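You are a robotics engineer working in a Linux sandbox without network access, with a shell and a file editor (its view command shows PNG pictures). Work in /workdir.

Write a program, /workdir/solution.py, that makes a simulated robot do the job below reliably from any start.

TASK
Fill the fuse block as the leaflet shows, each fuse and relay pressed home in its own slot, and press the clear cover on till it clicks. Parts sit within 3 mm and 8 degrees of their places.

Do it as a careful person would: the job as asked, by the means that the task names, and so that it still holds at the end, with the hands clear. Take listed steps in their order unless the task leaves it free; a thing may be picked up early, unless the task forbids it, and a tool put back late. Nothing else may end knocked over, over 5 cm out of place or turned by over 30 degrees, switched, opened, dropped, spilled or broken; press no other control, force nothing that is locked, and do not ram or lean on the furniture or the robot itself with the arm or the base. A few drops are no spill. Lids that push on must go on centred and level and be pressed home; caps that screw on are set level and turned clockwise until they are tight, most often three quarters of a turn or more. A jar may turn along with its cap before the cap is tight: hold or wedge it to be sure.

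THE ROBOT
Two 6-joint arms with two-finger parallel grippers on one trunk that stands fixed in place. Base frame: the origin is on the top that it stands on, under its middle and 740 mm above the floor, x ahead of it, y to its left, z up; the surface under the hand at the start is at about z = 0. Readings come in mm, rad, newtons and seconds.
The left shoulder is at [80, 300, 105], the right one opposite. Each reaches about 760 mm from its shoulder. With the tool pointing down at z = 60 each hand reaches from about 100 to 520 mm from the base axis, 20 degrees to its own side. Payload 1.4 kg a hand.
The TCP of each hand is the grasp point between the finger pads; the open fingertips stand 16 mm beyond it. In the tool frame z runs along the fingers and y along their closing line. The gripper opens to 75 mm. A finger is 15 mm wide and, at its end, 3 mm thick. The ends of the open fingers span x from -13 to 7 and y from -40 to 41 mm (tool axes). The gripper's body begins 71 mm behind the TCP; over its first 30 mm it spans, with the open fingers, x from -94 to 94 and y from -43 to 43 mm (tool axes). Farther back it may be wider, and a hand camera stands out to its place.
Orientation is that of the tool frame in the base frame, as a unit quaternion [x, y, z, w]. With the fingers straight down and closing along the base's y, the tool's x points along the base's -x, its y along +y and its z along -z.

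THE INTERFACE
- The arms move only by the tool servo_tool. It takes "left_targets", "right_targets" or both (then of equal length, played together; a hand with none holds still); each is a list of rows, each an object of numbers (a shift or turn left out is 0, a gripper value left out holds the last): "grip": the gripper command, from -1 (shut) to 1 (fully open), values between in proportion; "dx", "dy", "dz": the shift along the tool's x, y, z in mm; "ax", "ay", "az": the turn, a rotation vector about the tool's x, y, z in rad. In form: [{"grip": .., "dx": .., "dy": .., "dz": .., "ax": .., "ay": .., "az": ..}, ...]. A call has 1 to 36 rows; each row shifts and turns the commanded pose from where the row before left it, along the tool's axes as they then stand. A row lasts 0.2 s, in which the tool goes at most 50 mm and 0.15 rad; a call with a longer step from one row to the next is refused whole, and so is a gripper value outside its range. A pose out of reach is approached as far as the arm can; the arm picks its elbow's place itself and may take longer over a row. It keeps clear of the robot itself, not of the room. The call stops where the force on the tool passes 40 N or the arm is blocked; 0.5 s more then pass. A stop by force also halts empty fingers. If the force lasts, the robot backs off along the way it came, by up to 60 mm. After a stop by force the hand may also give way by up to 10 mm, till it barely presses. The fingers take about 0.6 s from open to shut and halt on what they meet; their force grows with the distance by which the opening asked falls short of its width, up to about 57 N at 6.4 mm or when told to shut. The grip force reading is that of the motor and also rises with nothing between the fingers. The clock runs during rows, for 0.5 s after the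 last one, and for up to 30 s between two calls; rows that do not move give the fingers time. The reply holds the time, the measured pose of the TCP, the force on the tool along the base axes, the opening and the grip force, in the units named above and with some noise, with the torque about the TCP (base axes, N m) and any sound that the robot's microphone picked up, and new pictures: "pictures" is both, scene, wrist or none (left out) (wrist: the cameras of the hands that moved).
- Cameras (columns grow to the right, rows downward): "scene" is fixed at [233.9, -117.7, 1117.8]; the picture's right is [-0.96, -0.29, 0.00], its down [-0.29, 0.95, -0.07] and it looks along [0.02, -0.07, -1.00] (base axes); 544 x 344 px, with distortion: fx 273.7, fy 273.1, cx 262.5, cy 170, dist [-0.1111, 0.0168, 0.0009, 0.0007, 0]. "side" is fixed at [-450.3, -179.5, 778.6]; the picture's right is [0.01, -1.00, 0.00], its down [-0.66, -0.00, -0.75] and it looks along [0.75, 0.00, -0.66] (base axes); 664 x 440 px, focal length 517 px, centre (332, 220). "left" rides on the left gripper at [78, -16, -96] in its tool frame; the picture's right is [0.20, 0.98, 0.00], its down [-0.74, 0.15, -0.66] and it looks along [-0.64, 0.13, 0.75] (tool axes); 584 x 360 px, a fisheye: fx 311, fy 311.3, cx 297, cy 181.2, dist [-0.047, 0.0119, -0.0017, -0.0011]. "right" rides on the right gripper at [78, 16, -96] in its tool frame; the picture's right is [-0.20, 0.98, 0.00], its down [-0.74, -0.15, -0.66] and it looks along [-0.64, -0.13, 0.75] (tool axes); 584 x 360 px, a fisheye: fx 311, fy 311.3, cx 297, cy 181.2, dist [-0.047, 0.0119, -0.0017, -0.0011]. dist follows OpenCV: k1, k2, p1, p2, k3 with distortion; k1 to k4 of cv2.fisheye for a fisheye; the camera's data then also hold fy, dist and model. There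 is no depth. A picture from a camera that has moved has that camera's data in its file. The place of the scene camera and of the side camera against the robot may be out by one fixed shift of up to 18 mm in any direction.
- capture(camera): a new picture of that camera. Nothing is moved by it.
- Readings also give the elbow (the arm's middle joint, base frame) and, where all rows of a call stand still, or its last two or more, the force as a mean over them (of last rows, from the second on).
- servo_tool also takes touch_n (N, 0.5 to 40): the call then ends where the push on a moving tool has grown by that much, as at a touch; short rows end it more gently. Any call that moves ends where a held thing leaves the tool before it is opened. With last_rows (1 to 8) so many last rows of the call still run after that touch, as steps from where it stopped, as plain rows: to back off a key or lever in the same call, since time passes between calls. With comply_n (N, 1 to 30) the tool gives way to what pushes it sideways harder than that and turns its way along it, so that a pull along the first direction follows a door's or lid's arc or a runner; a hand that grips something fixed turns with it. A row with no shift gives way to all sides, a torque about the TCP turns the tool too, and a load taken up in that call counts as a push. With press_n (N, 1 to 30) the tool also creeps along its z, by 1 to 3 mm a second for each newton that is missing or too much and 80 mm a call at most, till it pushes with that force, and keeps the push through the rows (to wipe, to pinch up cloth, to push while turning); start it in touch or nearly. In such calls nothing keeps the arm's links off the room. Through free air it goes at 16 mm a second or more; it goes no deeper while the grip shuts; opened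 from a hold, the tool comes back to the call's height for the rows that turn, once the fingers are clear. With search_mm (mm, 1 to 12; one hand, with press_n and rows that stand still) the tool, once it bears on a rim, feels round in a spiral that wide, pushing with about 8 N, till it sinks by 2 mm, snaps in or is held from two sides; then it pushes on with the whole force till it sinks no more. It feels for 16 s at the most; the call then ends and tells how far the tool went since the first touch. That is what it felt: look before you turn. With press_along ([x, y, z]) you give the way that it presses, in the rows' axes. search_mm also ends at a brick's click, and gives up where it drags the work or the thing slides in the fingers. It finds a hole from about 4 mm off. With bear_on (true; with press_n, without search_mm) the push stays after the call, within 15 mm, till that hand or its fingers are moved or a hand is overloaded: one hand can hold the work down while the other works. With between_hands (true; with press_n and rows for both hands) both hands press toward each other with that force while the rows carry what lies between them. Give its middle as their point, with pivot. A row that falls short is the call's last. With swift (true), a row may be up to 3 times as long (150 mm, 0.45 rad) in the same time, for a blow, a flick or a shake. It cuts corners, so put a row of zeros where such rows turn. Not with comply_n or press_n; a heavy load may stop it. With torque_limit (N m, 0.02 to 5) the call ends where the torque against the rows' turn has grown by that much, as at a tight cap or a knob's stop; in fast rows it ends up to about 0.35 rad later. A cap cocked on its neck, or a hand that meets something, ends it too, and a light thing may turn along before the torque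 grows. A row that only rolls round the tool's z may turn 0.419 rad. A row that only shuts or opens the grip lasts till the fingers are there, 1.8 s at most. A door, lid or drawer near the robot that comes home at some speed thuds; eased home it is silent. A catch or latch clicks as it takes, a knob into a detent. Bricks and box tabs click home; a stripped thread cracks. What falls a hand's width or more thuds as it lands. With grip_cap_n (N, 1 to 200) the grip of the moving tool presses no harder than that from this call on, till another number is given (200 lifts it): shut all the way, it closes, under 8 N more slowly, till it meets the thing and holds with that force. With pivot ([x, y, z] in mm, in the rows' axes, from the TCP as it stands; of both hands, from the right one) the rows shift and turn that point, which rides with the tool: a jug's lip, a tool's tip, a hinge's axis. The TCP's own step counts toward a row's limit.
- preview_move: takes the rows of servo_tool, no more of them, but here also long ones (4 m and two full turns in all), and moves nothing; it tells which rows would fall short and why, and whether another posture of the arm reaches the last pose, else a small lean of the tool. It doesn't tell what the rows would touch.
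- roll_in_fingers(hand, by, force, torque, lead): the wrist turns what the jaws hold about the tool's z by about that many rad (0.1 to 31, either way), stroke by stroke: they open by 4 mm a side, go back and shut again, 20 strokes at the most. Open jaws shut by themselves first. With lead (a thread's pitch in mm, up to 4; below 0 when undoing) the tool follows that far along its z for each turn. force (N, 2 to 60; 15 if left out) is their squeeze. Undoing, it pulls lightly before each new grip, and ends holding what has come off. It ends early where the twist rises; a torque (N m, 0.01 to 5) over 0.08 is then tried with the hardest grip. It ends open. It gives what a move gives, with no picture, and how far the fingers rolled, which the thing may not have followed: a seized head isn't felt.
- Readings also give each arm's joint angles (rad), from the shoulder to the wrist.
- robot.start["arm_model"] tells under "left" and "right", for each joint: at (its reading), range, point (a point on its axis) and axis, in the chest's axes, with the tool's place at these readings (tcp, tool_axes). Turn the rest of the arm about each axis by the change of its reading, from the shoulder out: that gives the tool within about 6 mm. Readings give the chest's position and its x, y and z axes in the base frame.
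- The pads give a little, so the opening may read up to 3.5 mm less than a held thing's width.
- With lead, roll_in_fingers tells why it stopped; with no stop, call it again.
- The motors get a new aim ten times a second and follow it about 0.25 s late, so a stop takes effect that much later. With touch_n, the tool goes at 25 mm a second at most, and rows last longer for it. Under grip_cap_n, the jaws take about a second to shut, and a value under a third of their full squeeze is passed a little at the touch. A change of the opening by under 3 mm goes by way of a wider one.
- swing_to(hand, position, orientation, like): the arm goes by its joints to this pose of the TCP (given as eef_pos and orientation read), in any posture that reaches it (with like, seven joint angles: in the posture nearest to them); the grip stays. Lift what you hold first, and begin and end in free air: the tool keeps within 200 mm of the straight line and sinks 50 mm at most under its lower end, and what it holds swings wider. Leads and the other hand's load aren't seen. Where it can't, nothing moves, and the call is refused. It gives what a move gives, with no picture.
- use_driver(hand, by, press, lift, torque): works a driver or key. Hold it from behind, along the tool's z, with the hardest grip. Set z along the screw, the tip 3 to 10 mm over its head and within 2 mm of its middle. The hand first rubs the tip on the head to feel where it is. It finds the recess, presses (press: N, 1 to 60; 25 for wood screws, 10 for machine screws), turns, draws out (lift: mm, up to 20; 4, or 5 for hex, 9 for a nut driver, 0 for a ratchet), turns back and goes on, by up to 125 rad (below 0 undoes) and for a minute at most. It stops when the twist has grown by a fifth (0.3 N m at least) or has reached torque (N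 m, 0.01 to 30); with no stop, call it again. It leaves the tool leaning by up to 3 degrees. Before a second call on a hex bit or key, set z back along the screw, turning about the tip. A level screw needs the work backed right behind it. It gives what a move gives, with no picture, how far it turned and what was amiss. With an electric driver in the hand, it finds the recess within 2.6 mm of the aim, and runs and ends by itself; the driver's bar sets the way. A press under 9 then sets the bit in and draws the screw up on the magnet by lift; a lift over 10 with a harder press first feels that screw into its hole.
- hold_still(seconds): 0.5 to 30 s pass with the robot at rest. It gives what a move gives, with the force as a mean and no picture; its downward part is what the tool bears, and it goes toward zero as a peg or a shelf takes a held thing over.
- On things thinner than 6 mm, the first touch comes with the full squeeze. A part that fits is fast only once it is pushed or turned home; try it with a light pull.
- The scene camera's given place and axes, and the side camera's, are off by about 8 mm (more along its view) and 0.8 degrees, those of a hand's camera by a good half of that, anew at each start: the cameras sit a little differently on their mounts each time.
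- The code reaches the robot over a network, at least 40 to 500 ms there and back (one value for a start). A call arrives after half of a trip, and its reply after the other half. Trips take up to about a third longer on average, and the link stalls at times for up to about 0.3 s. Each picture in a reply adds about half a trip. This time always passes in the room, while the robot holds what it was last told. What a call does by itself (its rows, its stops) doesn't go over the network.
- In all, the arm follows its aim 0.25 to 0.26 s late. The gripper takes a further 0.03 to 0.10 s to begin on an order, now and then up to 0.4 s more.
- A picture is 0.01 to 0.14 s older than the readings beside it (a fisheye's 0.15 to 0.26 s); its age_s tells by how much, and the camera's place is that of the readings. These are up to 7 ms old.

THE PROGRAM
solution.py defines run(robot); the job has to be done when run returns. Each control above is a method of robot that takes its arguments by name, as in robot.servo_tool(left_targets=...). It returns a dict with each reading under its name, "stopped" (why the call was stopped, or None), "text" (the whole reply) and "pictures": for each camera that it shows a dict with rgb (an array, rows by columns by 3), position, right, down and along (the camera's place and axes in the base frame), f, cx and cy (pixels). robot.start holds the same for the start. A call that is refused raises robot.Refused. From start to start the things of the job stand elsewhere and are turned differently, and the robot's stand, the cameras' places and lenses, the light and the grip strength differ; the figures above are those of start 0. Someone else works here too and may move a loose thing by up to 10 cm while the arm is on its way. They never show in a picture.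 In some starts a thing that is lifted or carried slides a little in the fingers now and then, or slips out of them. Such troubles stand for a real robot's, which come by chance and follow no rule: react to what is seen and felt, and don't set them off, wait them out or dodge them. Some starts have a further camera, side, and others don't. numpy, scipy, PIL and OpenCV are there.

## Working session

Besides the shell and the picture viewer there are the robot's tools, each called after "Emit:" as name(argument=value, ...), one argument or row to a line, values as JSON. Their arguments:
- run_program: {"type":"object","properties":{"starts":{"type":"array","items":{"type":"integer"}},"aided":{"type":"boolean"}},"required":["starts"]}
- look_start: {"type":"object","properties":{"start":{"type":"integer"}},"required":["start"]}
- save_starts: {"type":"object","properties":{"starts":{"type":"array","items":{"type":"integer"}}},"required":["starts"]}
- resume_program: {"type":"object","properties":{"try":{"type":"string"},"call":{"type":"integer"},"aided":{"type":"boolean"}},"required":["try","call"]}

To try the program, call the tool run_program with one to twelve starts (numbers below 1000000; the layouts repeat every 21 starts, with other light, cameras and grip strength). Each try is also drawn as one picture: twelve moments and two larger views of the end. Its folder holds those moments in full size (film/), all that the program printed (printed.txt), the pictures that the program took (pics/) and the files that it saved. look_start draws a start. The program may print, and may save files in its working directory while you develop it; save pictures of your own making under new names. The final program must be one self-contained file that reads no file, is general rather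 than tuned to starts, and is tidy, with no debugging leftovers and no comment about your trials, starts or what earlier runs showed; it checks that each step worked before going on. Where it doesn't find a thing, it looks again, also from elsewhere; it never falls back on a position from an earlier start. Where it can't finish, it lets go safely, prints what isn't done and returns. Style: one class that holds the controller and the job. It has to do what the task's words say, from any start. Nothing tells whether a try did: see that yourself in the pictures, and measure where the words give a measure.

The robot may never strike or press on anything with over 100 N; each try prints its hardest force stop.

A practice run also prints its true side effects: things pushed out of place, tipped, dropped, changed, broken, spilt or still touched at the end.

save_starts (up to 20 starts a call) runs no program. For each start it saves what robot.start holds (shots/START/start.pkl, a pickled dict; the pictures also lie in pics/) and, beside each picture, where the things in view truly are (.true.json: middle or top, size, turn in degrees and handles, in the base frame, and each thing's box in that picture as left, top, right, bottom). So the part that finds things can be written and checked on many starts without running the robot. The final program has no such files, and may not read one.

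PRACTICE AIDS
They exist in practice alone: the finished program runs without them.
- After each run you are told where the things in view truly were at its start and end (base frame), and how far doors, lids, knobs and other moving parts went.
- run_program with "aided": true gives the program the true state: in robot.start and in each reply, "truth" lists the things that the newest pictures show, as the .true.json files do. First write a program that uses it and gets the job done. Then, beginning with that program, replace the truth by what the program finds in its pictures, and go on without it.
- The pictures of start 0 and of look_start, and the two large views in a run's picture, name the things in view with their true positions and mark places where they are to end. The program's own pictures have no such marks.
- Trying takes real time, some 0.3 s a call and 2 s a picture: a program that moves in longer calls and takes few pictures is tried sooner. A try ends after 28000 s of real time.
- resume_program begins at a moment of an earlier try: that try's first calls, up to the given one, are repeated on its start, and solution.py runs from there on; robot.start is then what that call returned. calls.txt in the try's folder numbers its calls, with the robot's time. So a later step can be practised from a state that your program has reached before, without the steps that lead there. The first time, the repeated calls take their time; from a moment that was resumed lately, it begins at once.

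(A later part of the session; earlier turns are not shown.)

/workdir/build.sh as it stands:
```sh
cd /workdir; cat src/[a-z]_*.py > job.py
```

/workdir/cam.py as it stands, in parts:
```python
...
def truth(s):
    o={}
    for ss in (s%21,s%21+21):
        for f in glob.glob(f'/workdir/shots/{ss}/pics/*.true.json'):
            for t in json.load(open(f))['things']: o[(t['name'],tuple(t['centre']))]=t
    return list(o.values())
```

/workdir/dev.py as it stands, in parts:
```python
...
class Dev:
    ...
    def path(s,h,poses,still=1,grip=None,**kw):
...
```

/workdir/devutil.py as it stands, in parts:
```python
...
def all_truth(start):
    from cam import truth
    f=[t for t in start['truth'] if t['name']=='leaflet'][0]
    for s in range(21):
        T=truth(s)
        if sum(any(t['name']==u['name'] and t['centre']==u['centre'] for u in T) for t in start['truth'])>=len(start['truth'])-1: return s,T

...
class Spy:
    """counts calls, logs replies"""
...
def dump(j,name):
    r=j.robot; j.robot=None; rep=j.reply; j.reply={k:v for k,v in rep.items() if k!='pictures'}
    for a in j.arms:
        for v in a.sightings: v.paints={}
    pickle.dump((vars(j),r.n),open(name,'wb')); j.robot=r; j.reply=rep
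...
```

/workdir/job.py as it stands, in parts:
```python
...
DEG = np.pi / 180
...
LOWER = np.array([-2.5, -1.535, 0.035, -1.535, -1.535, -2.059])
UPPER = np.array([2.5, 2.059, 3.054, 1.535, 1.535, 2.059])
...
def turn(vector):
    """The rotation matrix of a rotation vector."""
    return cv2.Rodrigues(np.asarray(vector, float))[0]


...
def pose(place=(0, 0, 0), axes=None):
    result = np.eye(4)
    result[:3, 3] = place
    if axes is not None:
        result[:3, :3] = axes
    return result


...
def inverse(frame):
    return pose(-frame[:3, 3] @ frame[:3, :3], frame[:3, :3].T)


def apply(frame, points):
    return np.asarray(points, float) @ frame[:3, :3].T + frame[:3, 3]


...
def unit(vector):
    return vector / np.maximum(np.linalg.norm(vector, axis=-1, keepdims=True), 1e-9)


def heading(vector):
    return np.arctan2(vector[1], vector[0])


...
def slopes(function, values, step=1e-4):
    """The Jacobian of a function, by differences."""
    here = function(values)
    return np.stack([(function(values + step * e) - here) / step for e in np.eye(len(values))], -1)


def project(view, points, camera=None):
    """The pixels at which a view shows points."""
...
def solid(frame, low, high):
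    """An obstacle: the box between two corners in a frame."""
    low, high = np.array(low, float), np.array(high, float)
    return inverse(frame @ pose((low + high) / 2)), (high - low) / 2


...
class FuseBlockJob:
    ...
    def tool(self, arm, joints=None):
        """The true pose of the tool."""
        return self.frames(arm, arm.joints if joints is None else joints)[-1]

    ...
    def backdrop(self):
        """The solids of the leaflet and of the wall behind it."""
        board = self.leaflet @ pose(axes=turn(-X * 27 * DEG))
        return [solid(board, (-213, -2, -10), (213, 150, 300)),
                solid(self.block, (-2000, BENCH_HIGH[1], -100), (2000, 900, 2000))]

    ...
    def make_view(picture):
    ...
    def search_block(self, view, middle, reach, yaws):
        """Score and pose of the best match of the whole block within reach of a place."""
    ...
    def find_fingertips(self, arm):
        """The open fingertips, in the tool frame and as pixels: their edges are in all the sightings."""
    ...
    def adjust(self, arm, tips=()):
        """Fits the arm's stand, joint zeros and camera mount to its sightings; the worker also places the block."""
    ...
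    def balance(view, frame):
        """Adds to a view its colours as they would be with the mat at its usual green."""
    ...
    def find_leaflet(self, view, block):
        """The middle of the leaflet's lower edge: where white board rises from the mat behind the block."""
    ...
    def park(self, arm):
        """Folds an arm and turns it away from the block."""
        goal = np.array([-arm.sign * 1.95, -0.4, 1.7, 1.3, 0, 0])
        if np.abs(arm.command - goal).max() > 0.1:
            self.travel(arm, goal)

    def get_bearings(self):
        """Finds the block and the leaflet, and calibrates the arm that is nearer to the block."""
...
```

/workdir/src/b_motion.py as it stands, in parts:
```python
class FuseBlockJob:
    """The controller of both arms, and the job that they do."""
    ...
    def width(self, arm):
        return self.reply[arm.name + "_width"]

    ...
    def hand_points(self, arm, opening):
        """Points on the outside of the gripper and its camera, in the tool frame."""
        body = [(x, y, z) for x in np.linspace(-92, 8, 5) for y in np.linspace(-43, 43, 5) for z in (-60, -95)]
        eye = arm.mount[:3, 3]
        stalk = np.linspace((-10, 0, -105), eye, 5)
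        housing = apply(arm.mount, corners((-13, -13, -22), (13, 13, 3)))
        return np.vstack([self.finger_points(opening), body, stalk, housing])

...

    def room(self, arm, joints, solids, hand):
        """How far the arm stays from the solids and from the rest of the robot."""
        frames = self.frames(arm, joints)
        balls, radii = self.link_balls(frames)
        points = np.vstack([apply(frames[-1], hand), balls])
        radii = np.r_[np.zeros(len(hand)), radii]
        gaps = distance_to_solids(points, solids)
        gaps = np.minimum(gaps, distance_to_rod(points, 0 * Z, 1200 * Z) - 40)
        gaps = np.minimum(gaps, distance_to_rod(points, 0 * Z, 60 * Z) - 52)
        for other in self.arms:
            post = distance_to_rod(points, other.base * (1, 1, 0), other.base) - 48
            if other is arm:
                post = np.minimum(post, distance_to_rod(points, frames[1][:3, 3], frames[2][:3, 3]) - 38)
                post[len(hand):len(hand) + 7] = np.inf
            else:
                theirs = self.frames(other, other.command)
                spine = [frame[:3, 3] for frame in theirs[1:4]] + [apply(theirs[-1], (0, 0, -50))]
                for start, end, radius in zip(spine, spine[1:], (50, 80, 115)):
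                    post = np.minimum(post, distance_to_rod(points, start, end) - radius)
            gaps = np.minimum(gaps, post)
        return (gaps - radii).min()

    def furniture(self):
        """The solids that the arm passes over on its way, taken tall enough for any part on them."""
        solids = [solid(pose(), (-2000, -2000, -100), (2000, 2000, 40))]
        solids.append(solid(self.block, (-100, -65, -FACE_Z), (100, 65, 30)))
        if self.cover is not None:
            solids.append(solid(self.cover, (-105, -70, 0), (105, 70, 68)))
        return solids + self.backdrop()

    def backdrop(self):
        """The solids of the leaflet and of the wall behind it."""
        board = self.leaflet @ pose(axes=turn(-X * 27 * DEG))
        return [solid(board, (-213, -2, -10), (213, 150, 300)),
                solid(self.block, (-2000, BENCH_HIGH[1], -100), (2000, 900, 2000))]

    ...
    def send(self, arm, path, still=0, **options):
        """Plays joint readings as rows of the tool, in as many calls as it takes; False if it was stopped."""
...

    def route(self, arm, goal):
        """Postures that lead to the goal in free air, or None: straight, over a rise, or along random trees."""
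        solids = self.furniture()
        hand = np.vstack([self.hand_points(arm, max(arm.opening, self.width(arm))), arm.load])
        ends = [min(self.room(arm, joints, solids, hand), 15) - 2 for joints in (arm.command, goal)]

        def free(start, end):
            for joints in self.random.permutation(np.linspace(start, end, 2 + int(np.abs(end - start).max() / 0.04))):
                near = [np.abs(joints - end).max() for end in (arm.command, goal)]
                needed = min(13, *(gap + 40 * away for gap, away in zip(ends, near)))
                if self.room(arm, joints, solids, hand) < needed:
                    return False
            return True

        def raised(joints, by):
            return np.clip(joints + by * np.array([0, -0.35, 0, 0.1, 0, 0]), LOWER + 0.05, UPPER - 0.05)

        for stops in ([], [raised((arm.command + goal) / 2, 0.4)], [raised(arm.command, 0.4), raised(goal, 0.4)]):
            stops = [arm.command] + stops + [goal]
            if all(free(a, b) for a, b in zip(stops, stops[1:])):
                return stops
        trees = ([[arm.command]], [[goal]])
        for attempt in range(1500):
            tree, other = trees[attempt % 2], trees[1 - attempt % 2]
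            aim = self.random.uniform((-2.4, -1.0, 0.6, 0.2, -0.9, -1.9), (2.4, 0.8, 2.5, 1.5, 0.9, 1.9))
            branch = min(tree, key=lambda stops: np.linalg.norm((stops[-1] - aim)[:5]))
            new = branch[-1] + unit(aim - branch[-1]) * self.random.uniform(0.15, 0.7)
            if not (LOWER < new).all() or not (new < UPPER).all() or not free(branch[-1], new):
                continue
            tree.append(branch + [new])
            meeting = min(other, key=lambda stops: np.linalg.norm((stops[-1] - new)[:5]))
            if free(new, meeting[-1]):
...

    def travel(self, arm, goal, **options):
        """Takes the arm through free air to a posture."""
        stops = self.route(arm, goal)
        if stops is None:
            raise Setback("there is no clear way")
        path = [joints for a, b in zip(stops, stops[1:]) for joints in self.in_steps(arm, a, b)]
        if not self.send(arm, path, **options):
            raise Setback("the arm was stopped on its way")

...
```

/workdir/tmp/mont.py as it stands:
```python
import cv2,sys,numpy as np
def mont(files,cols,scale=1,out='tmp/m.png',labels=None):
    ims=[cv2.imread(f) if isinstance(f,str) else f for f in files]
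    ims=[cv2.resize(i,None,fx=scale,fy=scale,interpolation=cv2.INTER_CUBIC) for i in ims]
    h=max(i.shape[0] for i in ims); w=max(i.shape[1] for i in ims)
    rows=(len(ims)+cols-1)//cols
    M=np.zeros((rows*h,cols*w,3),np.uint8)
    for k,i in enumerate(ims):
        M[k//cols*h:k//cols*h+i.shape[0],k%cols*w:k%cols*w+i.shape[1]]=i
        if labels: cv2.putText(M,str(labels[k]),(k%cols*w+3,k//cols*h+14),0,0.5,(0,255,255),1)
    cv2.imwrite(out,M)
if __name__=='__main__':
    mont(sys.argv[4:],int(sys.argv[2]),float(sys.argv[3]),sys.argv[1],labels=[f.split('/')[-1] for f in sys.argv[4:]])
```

View /workdir/tmp/m.png

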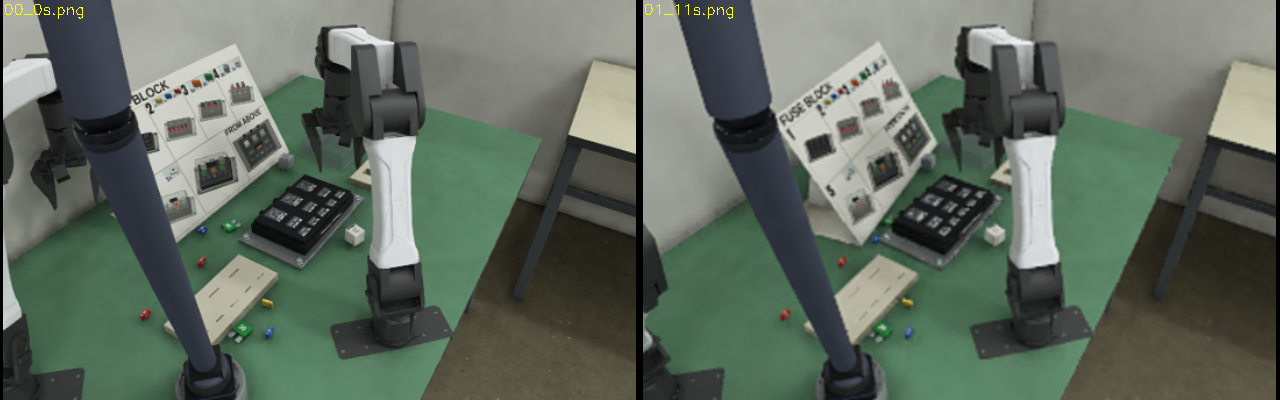

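Emit:
run_program(
  starts=[10],
  aided=true,
)

```text
start 10: the program ran to its end; ended at 26 s after 17 calls; force stops 0; side effects: none; picture: runs/013_start10/film.png
truly, at the start (base frame, mm): red small fuse middle [175.0, 104.0, 10.0], turned -43.0 degrees; blue small fuse middle [375.0, -5.0, 10.0], turned -67.0 degrees; yellow small fuse middle [156.0, -106.0, 10.0], turned -125.0 degrees; blue small fuse middle [93.0, -99.0, 10.0], turned -39.0 degrees; red small fuse middle [283.0, 1.0, 10.0], turned 143.0 degrees; green maxi fuse middle [387.0, -65.0, 5.0], turned -149.0 degrees; orange maxi fuse middle [264.0, -371.0, 5.0], turned -163.0 degrees; green maxi fuse middle [111.0, -51.0, 5.0], turned 40.0 degrees; white cube relay middle [281.0, -301.0, 19.0], turned 118.0 degrees; grey cube relay middle [574.0, -218.0, 19.0], turned -126.0 degrees; grey cube relay middle [417.0, -430.0, 19.0], turned -123.0 degrees; clear fuse cover middle [645.0, -380.0, 33.0], turned 131.0 degrees; relay holder middle [534.0, -442.0, 9.0], turned -45.0 degrees; leaflet middle [564.0, -21.0, 133.0], turned -45.0 degrees; fuse holder middle [180.0, -32.0, 9.0], turned -45.0 degrees
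truly, at the end (base frame, mm): red small fuse middle [175.0, 104.0, 10.0], turned -43.0 degrees; blue small fuse middle [348.0, -66.0, 3.0], turned -33.0 degrees; yellow small fuse middle [156.0, -106.0, 10.0], turned -125.0 degrees; blue small fuse middle [93.0, -99.0, 10.0], turned -39.0 degrees; red small fuse middle [283.0, 1.0, 10.0], turned 143.0 degrees; green maxi fuse middle [390.0, -106.0, 5.0], turned -135.0 degrees; orange maxi fuse middle [264.0, -371.0, 5.0], turned -163.0 degrees; green maxi fuse middle [111.0, -51.0, 5.0], turned 40.0 degrees; white cube relay middle [281.0, -301.0, 19.0], turned 118.0 degrees; grey cube relay middle [572.0, -222.0, 19.0], turned -124.0 degrees; grey cube relay middle [417.0, -430.0, 19.0], turned -123.0 degrees; clear fuse cover middle [645.0, -380.0, 33.0], turned 131.0 degrees; relay holder middle [534.0, -442.0, 9.0], turned -45.0 degrees; leaflet middle [559.0, -74.0, 133.0], turned -34.0 degrees; fuse holder middle [180.0, -32.0, 9.0], turned -45.0 degrees
```

```bash
cd /workdir/runs/013_start10 && cat out.txt; cat printed.txt
```

```text
3.6 [-16.26  19.21  76.89  70.06   8.41 -15.18] [405.55 162.16 143.25] [563.0, -48.0, 133.0] None 
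5.0 [-21.13  12.22  80.48  57.56  16.76 -19.19] [410.04  98.67 186.39] [550.0, -87.0, 139.0] None 
6.4 [-25.95   5.21  84.    44.92  25.59 -22.91] [394.23  40.52 245.08] [534.0, -112.0, 153.0] None 
7.7 [-19.67   0.08  77.94  45.59  28.17 -30.42] [404.91  72.66 324.53] [559.0, -74.0, 133.0] None 
9.1 [-13.1   -5.59  73.64  45.72  30.57 -38.1 ] [397.73 110.74 395.71] [559.0, -74.0, 133.0] None 
10.6 [ -6.45 -11.07  67.6   46.66  32.41 -45.73] [371.94 148.37 469.59] [559.0, -74.0, 133.0] None 
11.9 [  0.13 -16.61  62.4   47.1   33.79 -53.29] [330.81 178.83 532.21] [559.0, -74.0, 133.0] None 
13.5 [  7.05 -21.72  56.54  48.06  36.07 -60.89] [275.17 196.6  584.8 ] [559.0, -74.0, 133.0] None 
14.8 [ 17.44 -25.37  62.11  49.66  28.59 -49.22] [294.45 259.57 556.89] [559.0, -74.0, 133.0] None 
16.2 [ 27.54 -27.37  65.31  52.69  19.81 -37.02] [295.72 331.26 528.67] [559.0, -74.0, 133.0] None 
17.5 [ 37.62 -31.41  72.19  54.09  11.32 -24.59] [270.16 398.13 491.71] [559.0, -74.0, 133.0] None 
18.9 [ 46.69 -34.24  76.55  56.79   1.42 -12.32] [222.07 452.25 460.75] [559.0, -74.0, 133.0] None 
20.2 [ 61.07 -34.6   81.25  58.27  -2.71  -9.  ] [169.35 499.84 426.36] [559.0, -74.0, 133.0] None 
21.6 [ 79.19 -32.76  84.58  60.66  -3.12 -10.2 ] [103.34 533.64 389.77] [559.0, -74.0, 133.0] None 
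23.0 [ 92.32 -29.12  88.98  64.98  -2.84  -8.42] [ 48.35 544.34 333.66] [559.0, -74.0, 133.0] None 
24.3 [103.97 -25.37  93.68  70.4   -1.21  -3.5 ] [  2.1  529.28 276.84] [559.0, -74.0, 133.0] None 
25.5 [111.98 -23.35  97.27  74.1    0.23   0.28] [-22.84 506.48 242.69] [559.0, -74.0, 133.0] None 
[[   0.71    0.71    0.    527.19]
 [  -0.71    0.71    0.   -102.32]
 [   0.      0.      1.      0.  ]
 [   0.      0.      0.      1.  ]]
```

View /workdir/runs/013_start10/film.png

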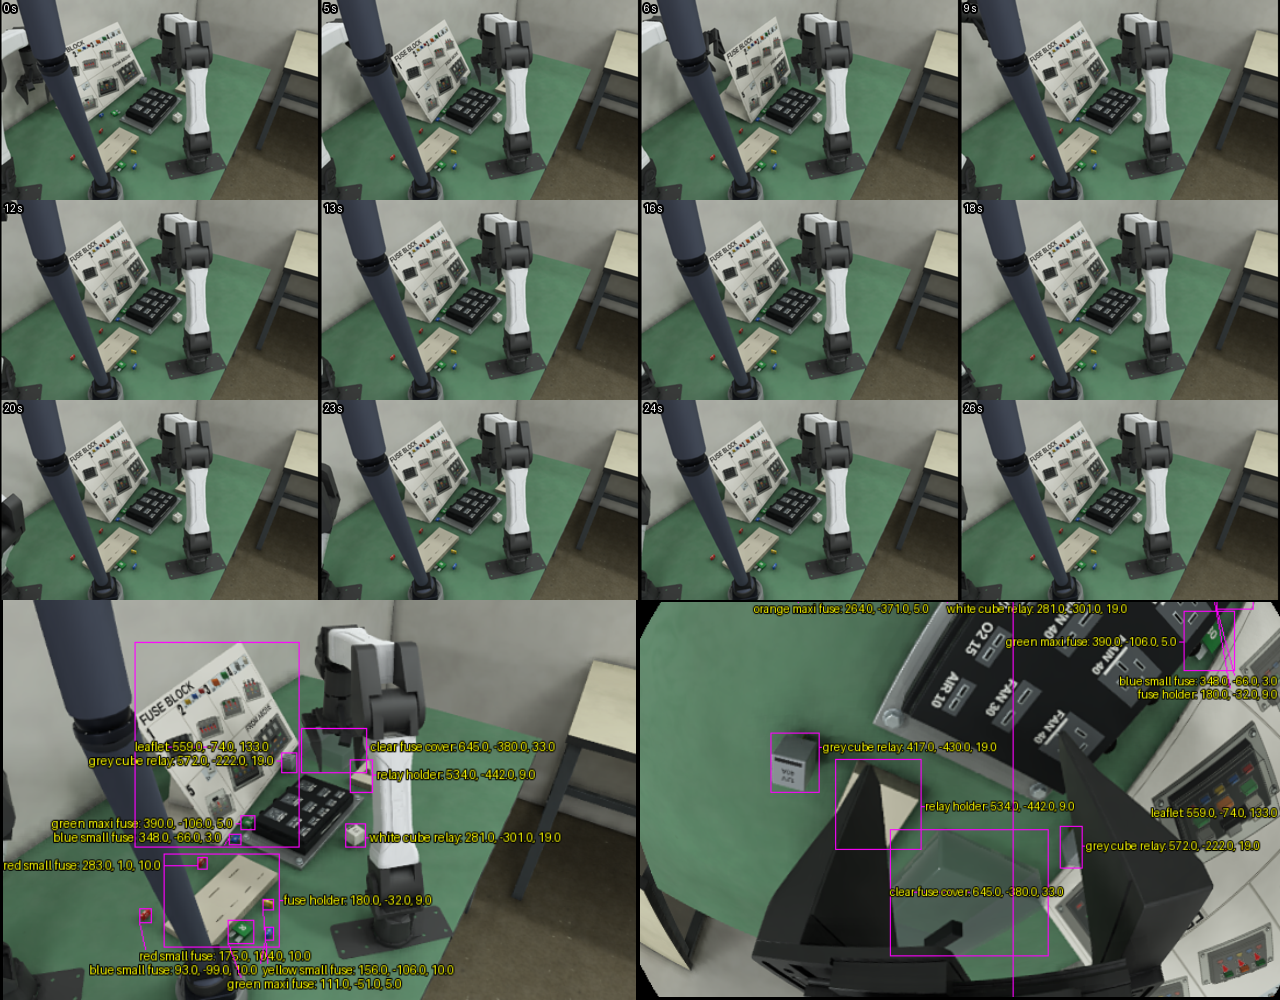

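```bash
cd /workdir && python3 - <<'EOF'
import re
s=open('src/b_motion.py').read()
s=s.replace('''    def route(self, arm, goal):
        """Postures that lead to the goal in free air, or None: straight, over a rise, or along random trees."""
        solids = self.furniture()
        hand = np.vstack([self.hand_points(arm, max(arm.opening, self.width(arm))), arm.load])
        ends = [min(self.room(arm, joints, solids, hand), 15) - 2 for joints in (arm.command, goal)]
''','''    def route(self, arm, goal, margin):
        """Postures that lead to the goal in free air, or None: straight, over a rise, or along random trees."""
        solids = self.furniture()
        hand = np.vstack([self.hand_points(arm, max(arm.opening, self.width(arm))), arm.load])
        ends = [self.room(arm, joints, solids, hand) - 3 for joints in (arm.command, goal)]
''')
s=s.replace("needed = min(13, *(gap + 40 * away for gap, away in zip(ends, near)))","needed = min(margin, *(gap + 2 * margin * away for gap, away in zip(ends, near)))")
s=s.replace("for attempt in range(1500):\n            tree","for attempt in range(600):\n            tree")
s=s.replace('''        stops = self.route(arm, goal)
        if stops is None:''','''        stops = self.route(arm, goal, 40) or self.route(arm, goal, 25) or self.route(arm, goal, 12)
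        if stops is None:''')
s=s.replace("solid(board, (-213, -2, -10), (213, 150, 300))","solid(board, (-235, -2, -10), (235, 150, 305))")
open('src/b_motion.py','w').write(s)
EOF
cat > solution.py <<'EOF'
import sys; sys.path.insert(0,'/workdir')
from devutil import *
def run(robot):
    out=open('out.txt','w'); j=FuseBlockJob(Spy(robot)); s,T=all_truth(robot.start)
    c=[t for t in T if 'cover' in t['name']][0]; j.cover=pose([*c['centre'][:2],0],turn(Z*c['yaw']*DEG))
    t0=time.process_time()
    j.get_bearings(); a=j.worker; j.T=T
    print('block',j.block[:3,3],heading(j.block[:,0])/DEG,'offs',a.offsets/DEG,'mount',a.mount_error[:3],a.mount_error[3:]/DEG,'res',j.adjust(a,j.find_fingertips(a)),len(a.sightings),file=out)
    print('t',j.reply['t'],'cpu',time.process_time()-t0,file=out)
    j.send(a,[],still=1); dump(j,'state.pkl'); print(j.robot.n,file=out); j.send(a,[],still=1)
EOF
sh build.sh
```

```text
(no output)
```

Emit:
run_program(
  starts=[10],
  aided=true,
)

```text
start 10: the program ran to its end; ended at 76 s after 25 calls; force stops 0; side effects: none; picture: runs/014_start10/film.png
truly, at the start (base frame, mm): red small fuse middle [175.0, 104.0, 10.0], turned -43.0 degrees; blue small fuse middle [375.0, -5.0, 10.0], turned -67.0 degrees; yellow small fuse middle [156.0, -106.0, 10.0], turned -125.0 degrees; blue small fuse middle [93.0, -99.0, 10.0], turned -39.0 degrees; red small fuse middle [283.0, 1.0, 10.0], turned 143.0 degrees; green maxi fuse middle [387.0, -65.0, 5.0], turned -149.0 degrees; orange maxi fuse middle [264.0, -371.0, 5.0], turned -163.0 degrees; green maxi fuse middle [111.0, -51.0, 5.0], turned 40.0 degrees; white cube relay middle [281.0, -301.0, 19.0], turned 118.0 degrees; grey cube relay middle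 [574.0, -218.0, 19.0], turned -126.0 degrees; grey cube relay middle [417.0, -430.0, 19.0], turned -123.0 degrees; clear fuse cover middle [645.0, -380.0, 33.0], turned 131.0 degrees; relay holder middle [534.0, -442.0, 9.0], turned -45.0 degrees; leaflet middle [564.0, -21.0, 133.0], turned -45.0 degrees; fuse holder middle [180.0, -32.0, 9.0], turned -45.0 degrees
truly, at the end (base frame, mm): red small fuse middle [175.0, 104.0, 10.0], turned -43.0 degrees; blue small fuse middle [355.0, -43.0, 3.0], turned -38.0 degrees; yellow small fuse middle [156.0, -106.0, 10.0], turned -125.0 degrees; blue small fuse middle [93.0, -99.0, 10.0], turned -39.0 degrees; red small fuse middle [283.0, 1.0, 10.0], turned 143.0 degrees; green maxi fuse middle [382.0, -79.0, 5.0], turned -149.0 degrees; orange maxi fuse middle [264.0, -371.0, 5.0], turned -163.0 degrees; green maxi fuse middle [111.0, -51.0, 5.0], turned 40.0 degrees; white cube relay middle [281.0, -301.0, 19.0], turned 118.0 degrees; grey cube relay middle [574.0, -218.0, 19.0], turned -126.0 degrees; grey cube relay middle [417.0, -430.0, 19.0], turned -123.0 degrees; clear fuse cover middle [645.0, -380.0, 33.0], turned 131.0 degrees; fuse holder middle [180.0, -32.0, 9.0], turned -45.0 degrees; leaflet middle [552.0, -61.0, 133.0], turned -37.0 degrees; relay holder middle [534.0, -442.0, 9.0], turned -45.0 degrees
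```

```bash
cd /workdir; cat runs/014_start10/out.txt; cat tmp/t_single.py | head -60
```

```text
block [ 386.05 -213.94   44.  ] -44.86205778369753 offs [ 0.    0.05  0.09 -3.34 -1.3   1.48] mount [0.69 2.67 3.47] [-0.38 -0.01  0.12] res 0.6760565555536552 10
t 73.1 cpu 7.336349304999999
24
import sys; sys.path[:0]=['/workdir']
from devutil import *
from mont import mont
ims=[];lab=[];out=[]
for r in ('008_start4','008_start12'):
    L=pickle.load(open(f'runs/{r}/log.pkl','rb')); j=offline(L); S=L['shots']
    print([(a.name,a.offsets/DEG,a.mount_error[:3],a.mount_error[3:]/DEG,a.tip_pixels) for a in j.arms])
    for i in range(len(S)):
        t=S[i][0]
        if 'holder' in t['name'] or 'cover' in t['name'] or (r=='008_start4' and (S[i][1]['arm']=='left' or i in(6,7))): continue
        colour,kind=t['name'].split()[:2]; kind={'cube':'relay'}.get(kind,kind); shape=part_shape(kind)
        v=wake(j,S[i][1]); c=np.array(t['centre'],float)
        R=turn(Z*t['yaw']*DEG)@turn(X*t['tilt']*DEG); cm=np.array((0,0,(shape.size[2]-BLADE_LENGTHS[kind])/2))
        best=None
        for R in ([R,turn(Z*np.pi)@R] if kind!='relay' or t['tilt']==0 else [turn(Z*a*DEG)@R for a in range(0,360,15)]):
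            cand=[pose(c+(dx,dy,0)-R@cm,R) for dx in np.arange(-16,17,2) for dy in np.arange(-16,17,2)]
            f=max(cand,key=lambda f:j.overlap(v,shape,f,colour))
            prior=lambda g,f=f: np.r_[(g[2,:3]-f[2,:3])/0.005,(g[2,3]-f[2,3])/50]
            g,sp=j.fit_shape([v],shape,f,colour,prior); a=j.agreement([v],shape,g); sc=a[0]+a[1]*.5+j.overlap(v,shape,g,colour)
            if best is None or sc>best[0]: best=(sc,a,g,sp)
        sc,a,g,sp=best; mid=apply(g,cm); px=project(v,mid)
        print(r[9:],i,t['name'][:10],t['tilt'],'level err',on_level(v,px,c[2])[:2]-c[:2],'dist err %.1f +- %.1f'%(np.linalg.norm(mid-v.pose[:3,3])-np.linalg.norm(on_level(v,px,c[2])-v.pose[:3,3]),np.sqrt(np.trace(sp[:3,:3]))),'yaw %.1f'%((heading(g[:,0])/DEG-t['yaw']+90)%180-90),np.round(a,2),(v.joints/DEG).round())
        out.append((r,i,kind,colour,g,px,c,a))
        ims.append(overlay(j,v,shape,g,*{'small':(32,3.75),'maxi':(48,2.5),'relay':(60,2)}[kind])); lab.append(f'{r[9:]}/{i}')
mont(ims,8,0.85,'tmp/m.png',lab); pickle.dump(out,open('tmp/fits.pkl','wb'))
```

```bash
cd /workdir; cat tmp/t_park.py; python3 - <<'EOF'
import sys; sys.path[:0]=['/workdir']
from devutil import *
from cam import truth
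print([t for t in truth(10) if t['name']=='leaflet'])
class R: pass
r=R(); r.start=pickle.load(open('shots/10/start.pkl','rb'))
j=FuseBlockJob(r)
view = j.make_view(j.reply["pictures"]["scene"])
_, j.block = j.search_block(view, np.array([300.0, 0]), 480, np.arange(0, 360, 5) * DEG)
j.balance(view,j.block); sc,j.leaflet=j.find_leaflet(view,j.block); print(sc,j.block[:3,3],j.leaflet[:3,3])
a=j.arms[1]; print(a.command/DEG,j.tool(a)[:3,3])
goal=np.array([1.95, -0.4, 1.7, 1.3, 0, 0]); hand=j.hand_points(a,75)
for k,s in enumerate(j.furniture()): print(k,j.room(a,a.command,[s],hand))
for m in (40,25,12):
    st=j.route(a,goal,m); print(m,None if st is None else np.array(st)/DEG)
    if st:
        for p,q in zip(st,st[1:]):
            for jj in np.linspace(p,q,6): print(j.tool(a,jj)[:3,3],[round(j.room(a,jj,[s],hand)) for s in j.backdrop()])
        break
im=view.rgb.astype(np.uint8)[:,:,::-1].copy(); im=cv2.resize(im,None,fx=2,fy=2,interpolation=cv2.INTER_CUBIC)
board=j.leaflet@pose(axes=turn(-X*27*DEG))
cv2.polylines(im,[(project(view,apply(board,[(-210,0,0),(210,0,0),(210,0,297),(-210,0,297)]))*2).astype(np.int32)],True,(0,255,255))
cv2.imwrite('tmp/m.png',im)
EOF
```

```text
import sys; sys.path[:0]=['/workdir']
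from devutil import *
R=pickle.load(open('tmp/bl.pkl','rb'))
for s in range(21):
    st=pickle.load(open(f'shots/{s}/start.pkl','rb')); j=FuseBlockJob(Record(start=st)); j.block,j.leaflet=R[s]; o=[]; t0=time.time()
    for a in j.arms:
        h=j.hand_points(a,75)
        def tr(a,g):
            r=j.route(a,g); o.append((round(j.room(a,a.command,j.backdrop(),h)),round(g[0]/DEG),round(j.room(a,g,j.backdrop(),h)),r and len(r),r and round(min(j.room(a,q,j.backdrop(),h) for x,y in zip(r,r[1:]) for q in np.linspace(x,y,30)))))
        j.travel=tr; j.park(a)
    print(s,o,round(time.time()-t0,1))
print(j.tool(a,np.array([0,-0.75, 2.15, 1.3, 0, 0]))[:3,3])
[{'name': 'leaflet', 'centre': [564.0, -21.0, 133.0], 'size': [420.0, 193.0, 265.0], 'yaw': -45.0, 'tilt': 0, 'foot_top_z': [0.0, 265.0], 'box': [-25, -20, 266, 517]}]
0.6884567338922515 [ 394.25 -228.18   44.  ] [ 527.19 -102.32    0.  ]
[-11.93  24.95  74.77  81.05   0.28 -11.92] [385.77 221.06 118.69]
0 62.544556078986744
1 111.8109243261195
2 -21.267382257092947
3 -26.48319329032313
40 [[-11.93  24.95  74.77  81.05   0.28 -11.92]
 [-17.65  14.57  82.66  77.45  -6.1   -2.21]
 [-21.07  -4.35  65.52  54.83   9.29 -46.63]
 [  3.84 -20.83  55.31  64.94  18.73 -12.29]
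 [119.94 -39.37  41.07  62.4    4.66 -71.35]
 [111.73 -22.92  97.4   74.48   0.     0.  ]]
[385.77 221.06 118.69] [-21, -26]
[381.3  220.51 123.72] [-19, -19]
[376.85 220.14 128.67] [-17, -12]
[372.44 219.94 133.54] [-14, -5]
[368.07 219.9  138.33] [-10, 2]
[363.75 220.02 143.04] [0, 10]
[363.75 220.02 143.04] [0, 10]
[384.66 192.69 177.52] [3, 11]
[400.77 166.47 222.01] [27, 17]
[409.47 142.71 275.79] [36, 27]
[408.38 122.82 337.27] [51, 41]
[395.6  108.16 404.09] [112, 59]
[395.6  108.16 404.09] [112, 59]
[384.55 144.17 428.28] [133, 47]
[368.64 177.45 450.48] [167, 42]
[348.38 207.21 470.65] [185, 45]
[324.41 232.78 488.74] [173, 55]
[297.44 253.58 504.72] [164, 74]
[297.44 253.58 504.72] [164, 74]
[265.96 334.62 537.42] [162, 59]
[210.85 383.22 568.56] [99, 75]
[152.51 394.84 597.45] [47, 47]
[110.74 375.82 623.2 ] [53, 53]
[ 99.32 342.09 644.73] [121, 121]
[ 99.32 342.09 644.73] [121, 121]
[ 48.35 422.21 581.41] [118, 118]
[ 12.15 479.98 499.82] [118, 118]
[-10.02 512.53 409.89] [122, 119]
[-20.42 520.24 320.8 ] [125, 119]
[-22.09 505.99 239.86] [83, 83]
```

View /workdir/tmp/m.png

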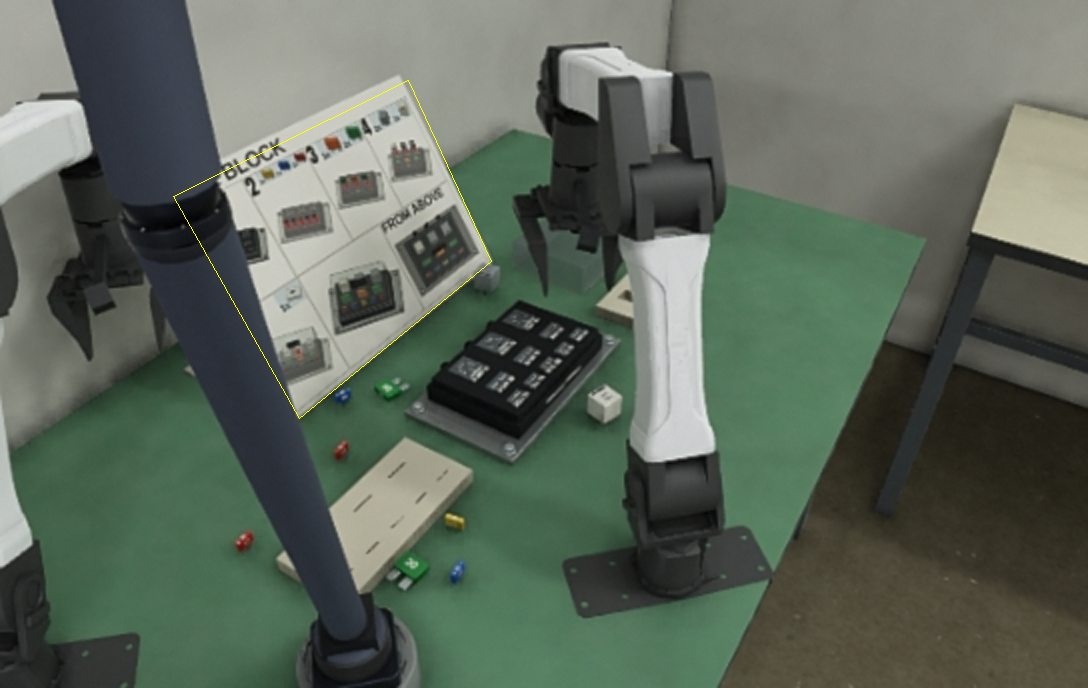

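```bash
cd /workdir && python3 - <<'EOF'
s=open('src/b_motion.py').read()
s=s.replace('''    def room(self, arm, joints, solids, hand):
        """How far the arm stays from the solids and from the rest of the robot."""''','''    def gaps(self, arm, joints, solids, hand):
        """How far each point of the arm stays from the solids and from the rest of the robot."""''')
s=s.replace('''        return (gaps - radii).min()
''','''        return gaps - radii

    def room(self, arm, joints, solids, hand):
        return self.gaps(arm, joints, solids, hand).min()
''')
i=s.index("    def route(self"); k=s.index("    def travel(self")
s=s[:i]+'''    def way_out(self, arm, joints, solids, hand, margin):
        """Postures that lead away from all that is near, until the arm is a margin clear; None if it is hemmed in."""
        def crowding(values):
            return np.log(np.exp(-self.gaps(arm, values, solids, hand) / 6).sum(keepdims=True))

        stops = [joints]
        while self.room(arm, stops[-1], solids, hand) < margin:
            if len(stops) > 14:
                return None
            step = -0.07 * unit(slopes(crowding, stops[-1], 0.01)[0] * (1, 1, 1, 1, 0.5, 0.5))
            stops.append(np.clip(stops[-1] + step, LOWER + 0.02, UPPER - 0.02))
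        return stops

    def route(self, arm, goal, margin):
        """Postures that lead to the goal in free air, or None: straight, over a rise, or along random trees."""
        solids = self.furniture()
        hand = np.vstack([self.hand_points(arm, max(arm.opening, self.width(arm))), arm.load])
        first, last = (self.way_out(arm, joints, solids, hand, margin + 4) for joints in (arm.command, goal))
        if first is None or last is None:
            return None

        def free(start, end):
            between = self.random.permutation(np.linspace(start, end, 2 + int(np.abs(end - start).max() / 0.04)))
            return all(self.room(arm, joints, solids, hand) >= margin for joints in between)

        def raised(joints):
            return np.clip(joints + (0, -0.14, 0, 0.04, 0, 0), LOWER + 0.05, UPPER - 0.05)

        start, end = first.pop(), last.pop()
        for stops in ([start, end], [start, raised((start + end) / 2), end], [start, raised(start), raised(end), end]):
            if all(free(a, b) for a, b in zip(stops, stops[1:])):
                return first + stops + last[::-1]
        trees = ([[start]], [[end]])
        for attempt in range(600):
            tree, other = trees[attempt % 2], trees[1 - attempt % 2]
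            aim = self.random.uniform((-2.4, -1.0, 0.6, 0.2, -0.9, -1.9), (2.4, 0.8, 2.5, 1.5, 0.9, 1.9))
            branch = min(tree, key=lambda stops: np.linalg.norm((stops[-1] - aim)[:5]))
            new = branch[-1] + unit(aim - branch[-1]) * self.random.uniform(0.15, 0.7)
            if not (LOWER < new).all() or not (new < UPPER).all() or not free(branch[-1], new):
                continue
            tree.append(branch + [new])
            meeting = min(other, key=lambda stops: np.linalg.norm((stops[-1] - new)[:5]))
            if free(new, meeting[-1]):
                stops = (tree[-1] + meeting[::-1])[::1 - 2 * (attempt % 2)]
                first.append(stops.pop(0))
                while stops:
                    stops = stops[next((i for i in range(len(stops) - 1, 0, -1) if free(first[-1], stops[i])), 0):]
                    first.append(stops.pop(0))
                return first + last[::-1]
        return None

'''+s[k:]
s=s.replace("self.route(arm, goal, 40) or self.route(arm, goal, 25) or self.route(arm, goal, 12)","self.route(arm, goal, 35) or self.route(arm, goal, 20) or self.route(arm, goal, 8)")
s=s.replace("solid(board, (-235, -2, -10), (235, 150, 305))","solid(board, (-220, -2, -10), (220, 175, 305))")
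open('src/b_motion.py','w').write(s)
EOF
sh build.sh; cat > tmp/t_park.py <<'EOF'
import sys; sys.path[:0]=['/workdir']
from devutil import *
from cam import truth
R=pickle.load(open('tmp/bl.pkl','rb'))
for s in range(21):
    st=pickle.load(open(f'shots/{s}/start.pkl','rb')); j=FuseBlockJob(Record(start=st)); j.block,j.leaflet=R[s]; o=[]; t0=time.time()
    L=[t for t in truth(s) if t['name']=='leaflet'][0]; F=pose((*L['centre'][:2],0),turn(Z*L['yaw']*DEG))@pose((0,-96.5,0))
    TS=[solid(F@pose(axes=turn(-X*27*DEG)),(-210,-1,0),(210,172,298))]
    for a in j.arms:
        h=j.hand_points(a,75)
        def tr(a,g):
            for m in (35,20,8):
                r=j.route(a,g,m)
                if r: break
            P=[q for x,y in zip(r,r[1:]) for q in np.linspace(x,y,20)] if r else [a.command]
            o.append((m,r and len(r),'leaf',round(j.room(a,a.command,TS,h)),round(min(j.room(a,q,TS,h) for q in P)),'wall',round(j.room(a,a.command,j.backdrop()[1:],h)),round(min(j.room(a,q,j.backdrop()[1:],h) for q in P))))
        j.travel=tr; j.park(a)
    print(s,o,round(time.time()-t0,1),apply(inverse(F),j.leaflet[:3,3])[:2].round())
EOF
python3 tmp/t_park.py
```

```text
0 [(35, 2, 'leaf', 101, 83, 'wall', 101, 83), (35, 7, 'leaf', 32, 32, 'wall', 1, 1)] 0.4 [-5. 13.]
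1 [(35, 2, 'leaf', 50, 50, 'wall', 101, 84), (35, 2, 'leaf', 107, 84, 'wall', 107, 84)] 0.1 [-25.  45.]
2 [(35, 3, 'leaf', 101, 83, 'wall', 102, 83), (35, 2, 'leaf', 106, 84, 'wall', 106, 84)] 0.1 [21.  0.]
3 [(35, 3, 'leaf', 101, 83, 'wall', 101, 83), (35, 10, 'leaf', 26, 26, 'wall', 14, 14)] 0.6 [-3.  6.]
4 [(35, 2, 'leaf', 141, 81, 'wall', 141, 81), (35, 7, 'leaf', 38, 38, 'wall', 6, 6)] 0.8 [-6. -4.]
5 [(35, 3, 'leaf', 58, 58, 'wall', 102, 83), (35, 2, 'leaf', 105, 83, 'wall', 105, 83)] 0.1 [-11.  -0.]
6 [(35, 3, 'leaf', 101, 83, 'wall', 101, 83), (35, 7, 'leaf', 59, 59, 'wall', 23, 23)] 0.4 [-8. 11.]
7 [(35, 3, 'leaf', 100, 83, 'wall', 100, 83), (35, 9, 'leaf', 10, 10, 'wall', 21, 21)] 0.4 [19. 14.]
8 [(35, 3, 'leaf', 101, 84, 'wall', 101, 84), (35, 7, 'leaf', 9, 9, 'wall', 34, 34)] 0.3 [-12.  26.]
9 [(35, 3, 'leaf', 101, 83, 'wall', 101, 83), (35, 8, 'leaf', 5, 5, 'wall', 10, 10)] 0.5 [12. -2.]
10 [(35, 3, 'leaf', 98, 83, 'wall', 98, 83), (35, 12, 'leaf', -28, -34, 'wall', -26, -26)] 0.6 [31. 13.]
11 [(35, 3, 'leaf', 99, 84, 'wall', 99, 84), (35, 5, 'leaf', 34, 33, 'wall', 46, 38)] 0.6 [17. 41.]
12 [(35, 3, 'leaf', 61, 61, 'wall', 100, 83), (35, 2, 'leaf', 105, 83, 'wall', 105, 83)] 0.1 [-10.  -7.]
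13 [(35, 3, 'leaf', 100, 83, 'wall', 100, 83), (35, 7, 'leaf', 62, 45, 'wall', 2, 2)] 0.7 [-19. -10.]
14 [(35, 2, 'leaf', 101, 84, 'wall', 101, 84), (35, 3, 'leaf', 105, 84, 'wall', 105, 84)] 0.1 [-23.  37.]
15 [(35, 3, 'leaf', 100, 83, 'wall', 100, 83), (35, 14, 'leaf', -26, -27, 'wall', -32, -32)] 0.7 [8. 7.]
16 [(35, 3, 'leaf', 88, 83, 'wall', 101, 83), (35, 2, 'leaf', 103, 84, 'wall', 103, 84)] 0.1 [15. 10.]
17 [(35, 3, 'leaf', 101, 83, 'wall', 101, 83), (35, 6, 'leaf', 47, 47, 'wall', 15, 15)] 0.5 [-13.  20.]
18 [(35, 2, 'leaf', 102, 83, 'wall', 102, 83), (35, 2, 'leaf', 106, 83, 'wall', 106, 83)] 0.1 [-22. -12.]
19 [(35, 2, 'leaf', 41, 41, 'wall', 102, 83), (35, 2, 'leaf', 106, 83, 'wall', 106, 83)] 0.1 [0. 1.]
20 [(35, 3, 'leaf', 102, 83, 'wall', 102, 83), (35, 9, 'leaf', 58, 53, 'wall', -21, -21)] 1.5 [ -2. -31.]
```

```bash
cd /workdir && sed -i 's/(-210,-1,0),(210,172,298))\]/(-210,-1,0),(210,3,298))]/' tmp/t_park.py && sed -i 's/^        j.travel=tr; j.park(a)/        j.travel=tr; j.park(a)/' tmp/t_park.py && python3 - <<'EOF'
import sys; sys.path[:0]=['/workdir']
from devutil import *
from cam import truth
R=pickle.load(open('tmp/bl.pkl','rb'))
for s in (10,15,9,8,7,20,11):
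    st=pickle.load(open(f'shots/{s}/start.pkl','rb')); j=FuseBlockJob(Record(start=st)); j.block,j.leaflet=R[s]
    L=[t for t in truth(s) if t['name']=='leaflet'][0]; F=pose((*L['centre'][:2],0),turn(Z*L['yaw']*DEG))@pose((0,-96.5,0))
    TS=[solid(F@pose(axes=turn(-X*27*DEG)),(-210,-1,0),(210,3,298))]
    a=j.arms[1]; h=j.hand_points(a,75)
    w=j.way_out(a,a.command,j.furniture(),h,39)
    print(s,[(tuple(apply(inverse(F),j.tool(a,q)[:3,3]).round().astype(int).tolist()),round(j.room(a,q,TS,h))) for q in w])
EOF
python3 tmp/mont.py tmp/m.png 2 1 shots/10/pics/*left.png shots/15/pics/*left.png runs/012_start10/film/11_70s.png shots/15/pics/*scene.png
```

```text
10 [((-297, 142, 119), 28), ((-294, 118, 119), 3), ((-315, 116, 124), 11), ((-316, 94, 125), -12), ((-329, 102, 133), 9), ((-327, 84, 134), -5), ((-335, 89, 145), 5), ((-337, 75, 149), 11), ((-340, 67, 160), 28)]
15 [((-299, 140, 122), 26), ((-302, 117, 122), 2), ((-324, 120, 125), 15), ((-325, 100, 127), -5), ((-334, 110, 138), 20), ((-332, 92, 138), 5), ((-342, 99, 147), 14), ((-344, 85, 148), 14), ((-348, 79, 159), 24), ((-349, 67, 168), 40)]
9 [((-331, 106, 138), 17), ((-349, 94, 138), 22), ((-365, 80, 140), 30), ((-379, 72, 144), 42)]
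8 [((-328, 56, 127), 9), ((-328, 42, 139), 26), ((-334, 29, 150), 45)]
7 [((-333, 60, 125), 10), ((-343, 42, 128), 28), ((-351, 26, 134), 44)]
20 [((-382, 60, 116), 58), ((-385, 40, 115), 61), ((-388, 21, 113), 68), ((-392, 2, 113), 66), ((-395, -14, 117), 63)]
11 [((-357, 56, 133), 34)]
```

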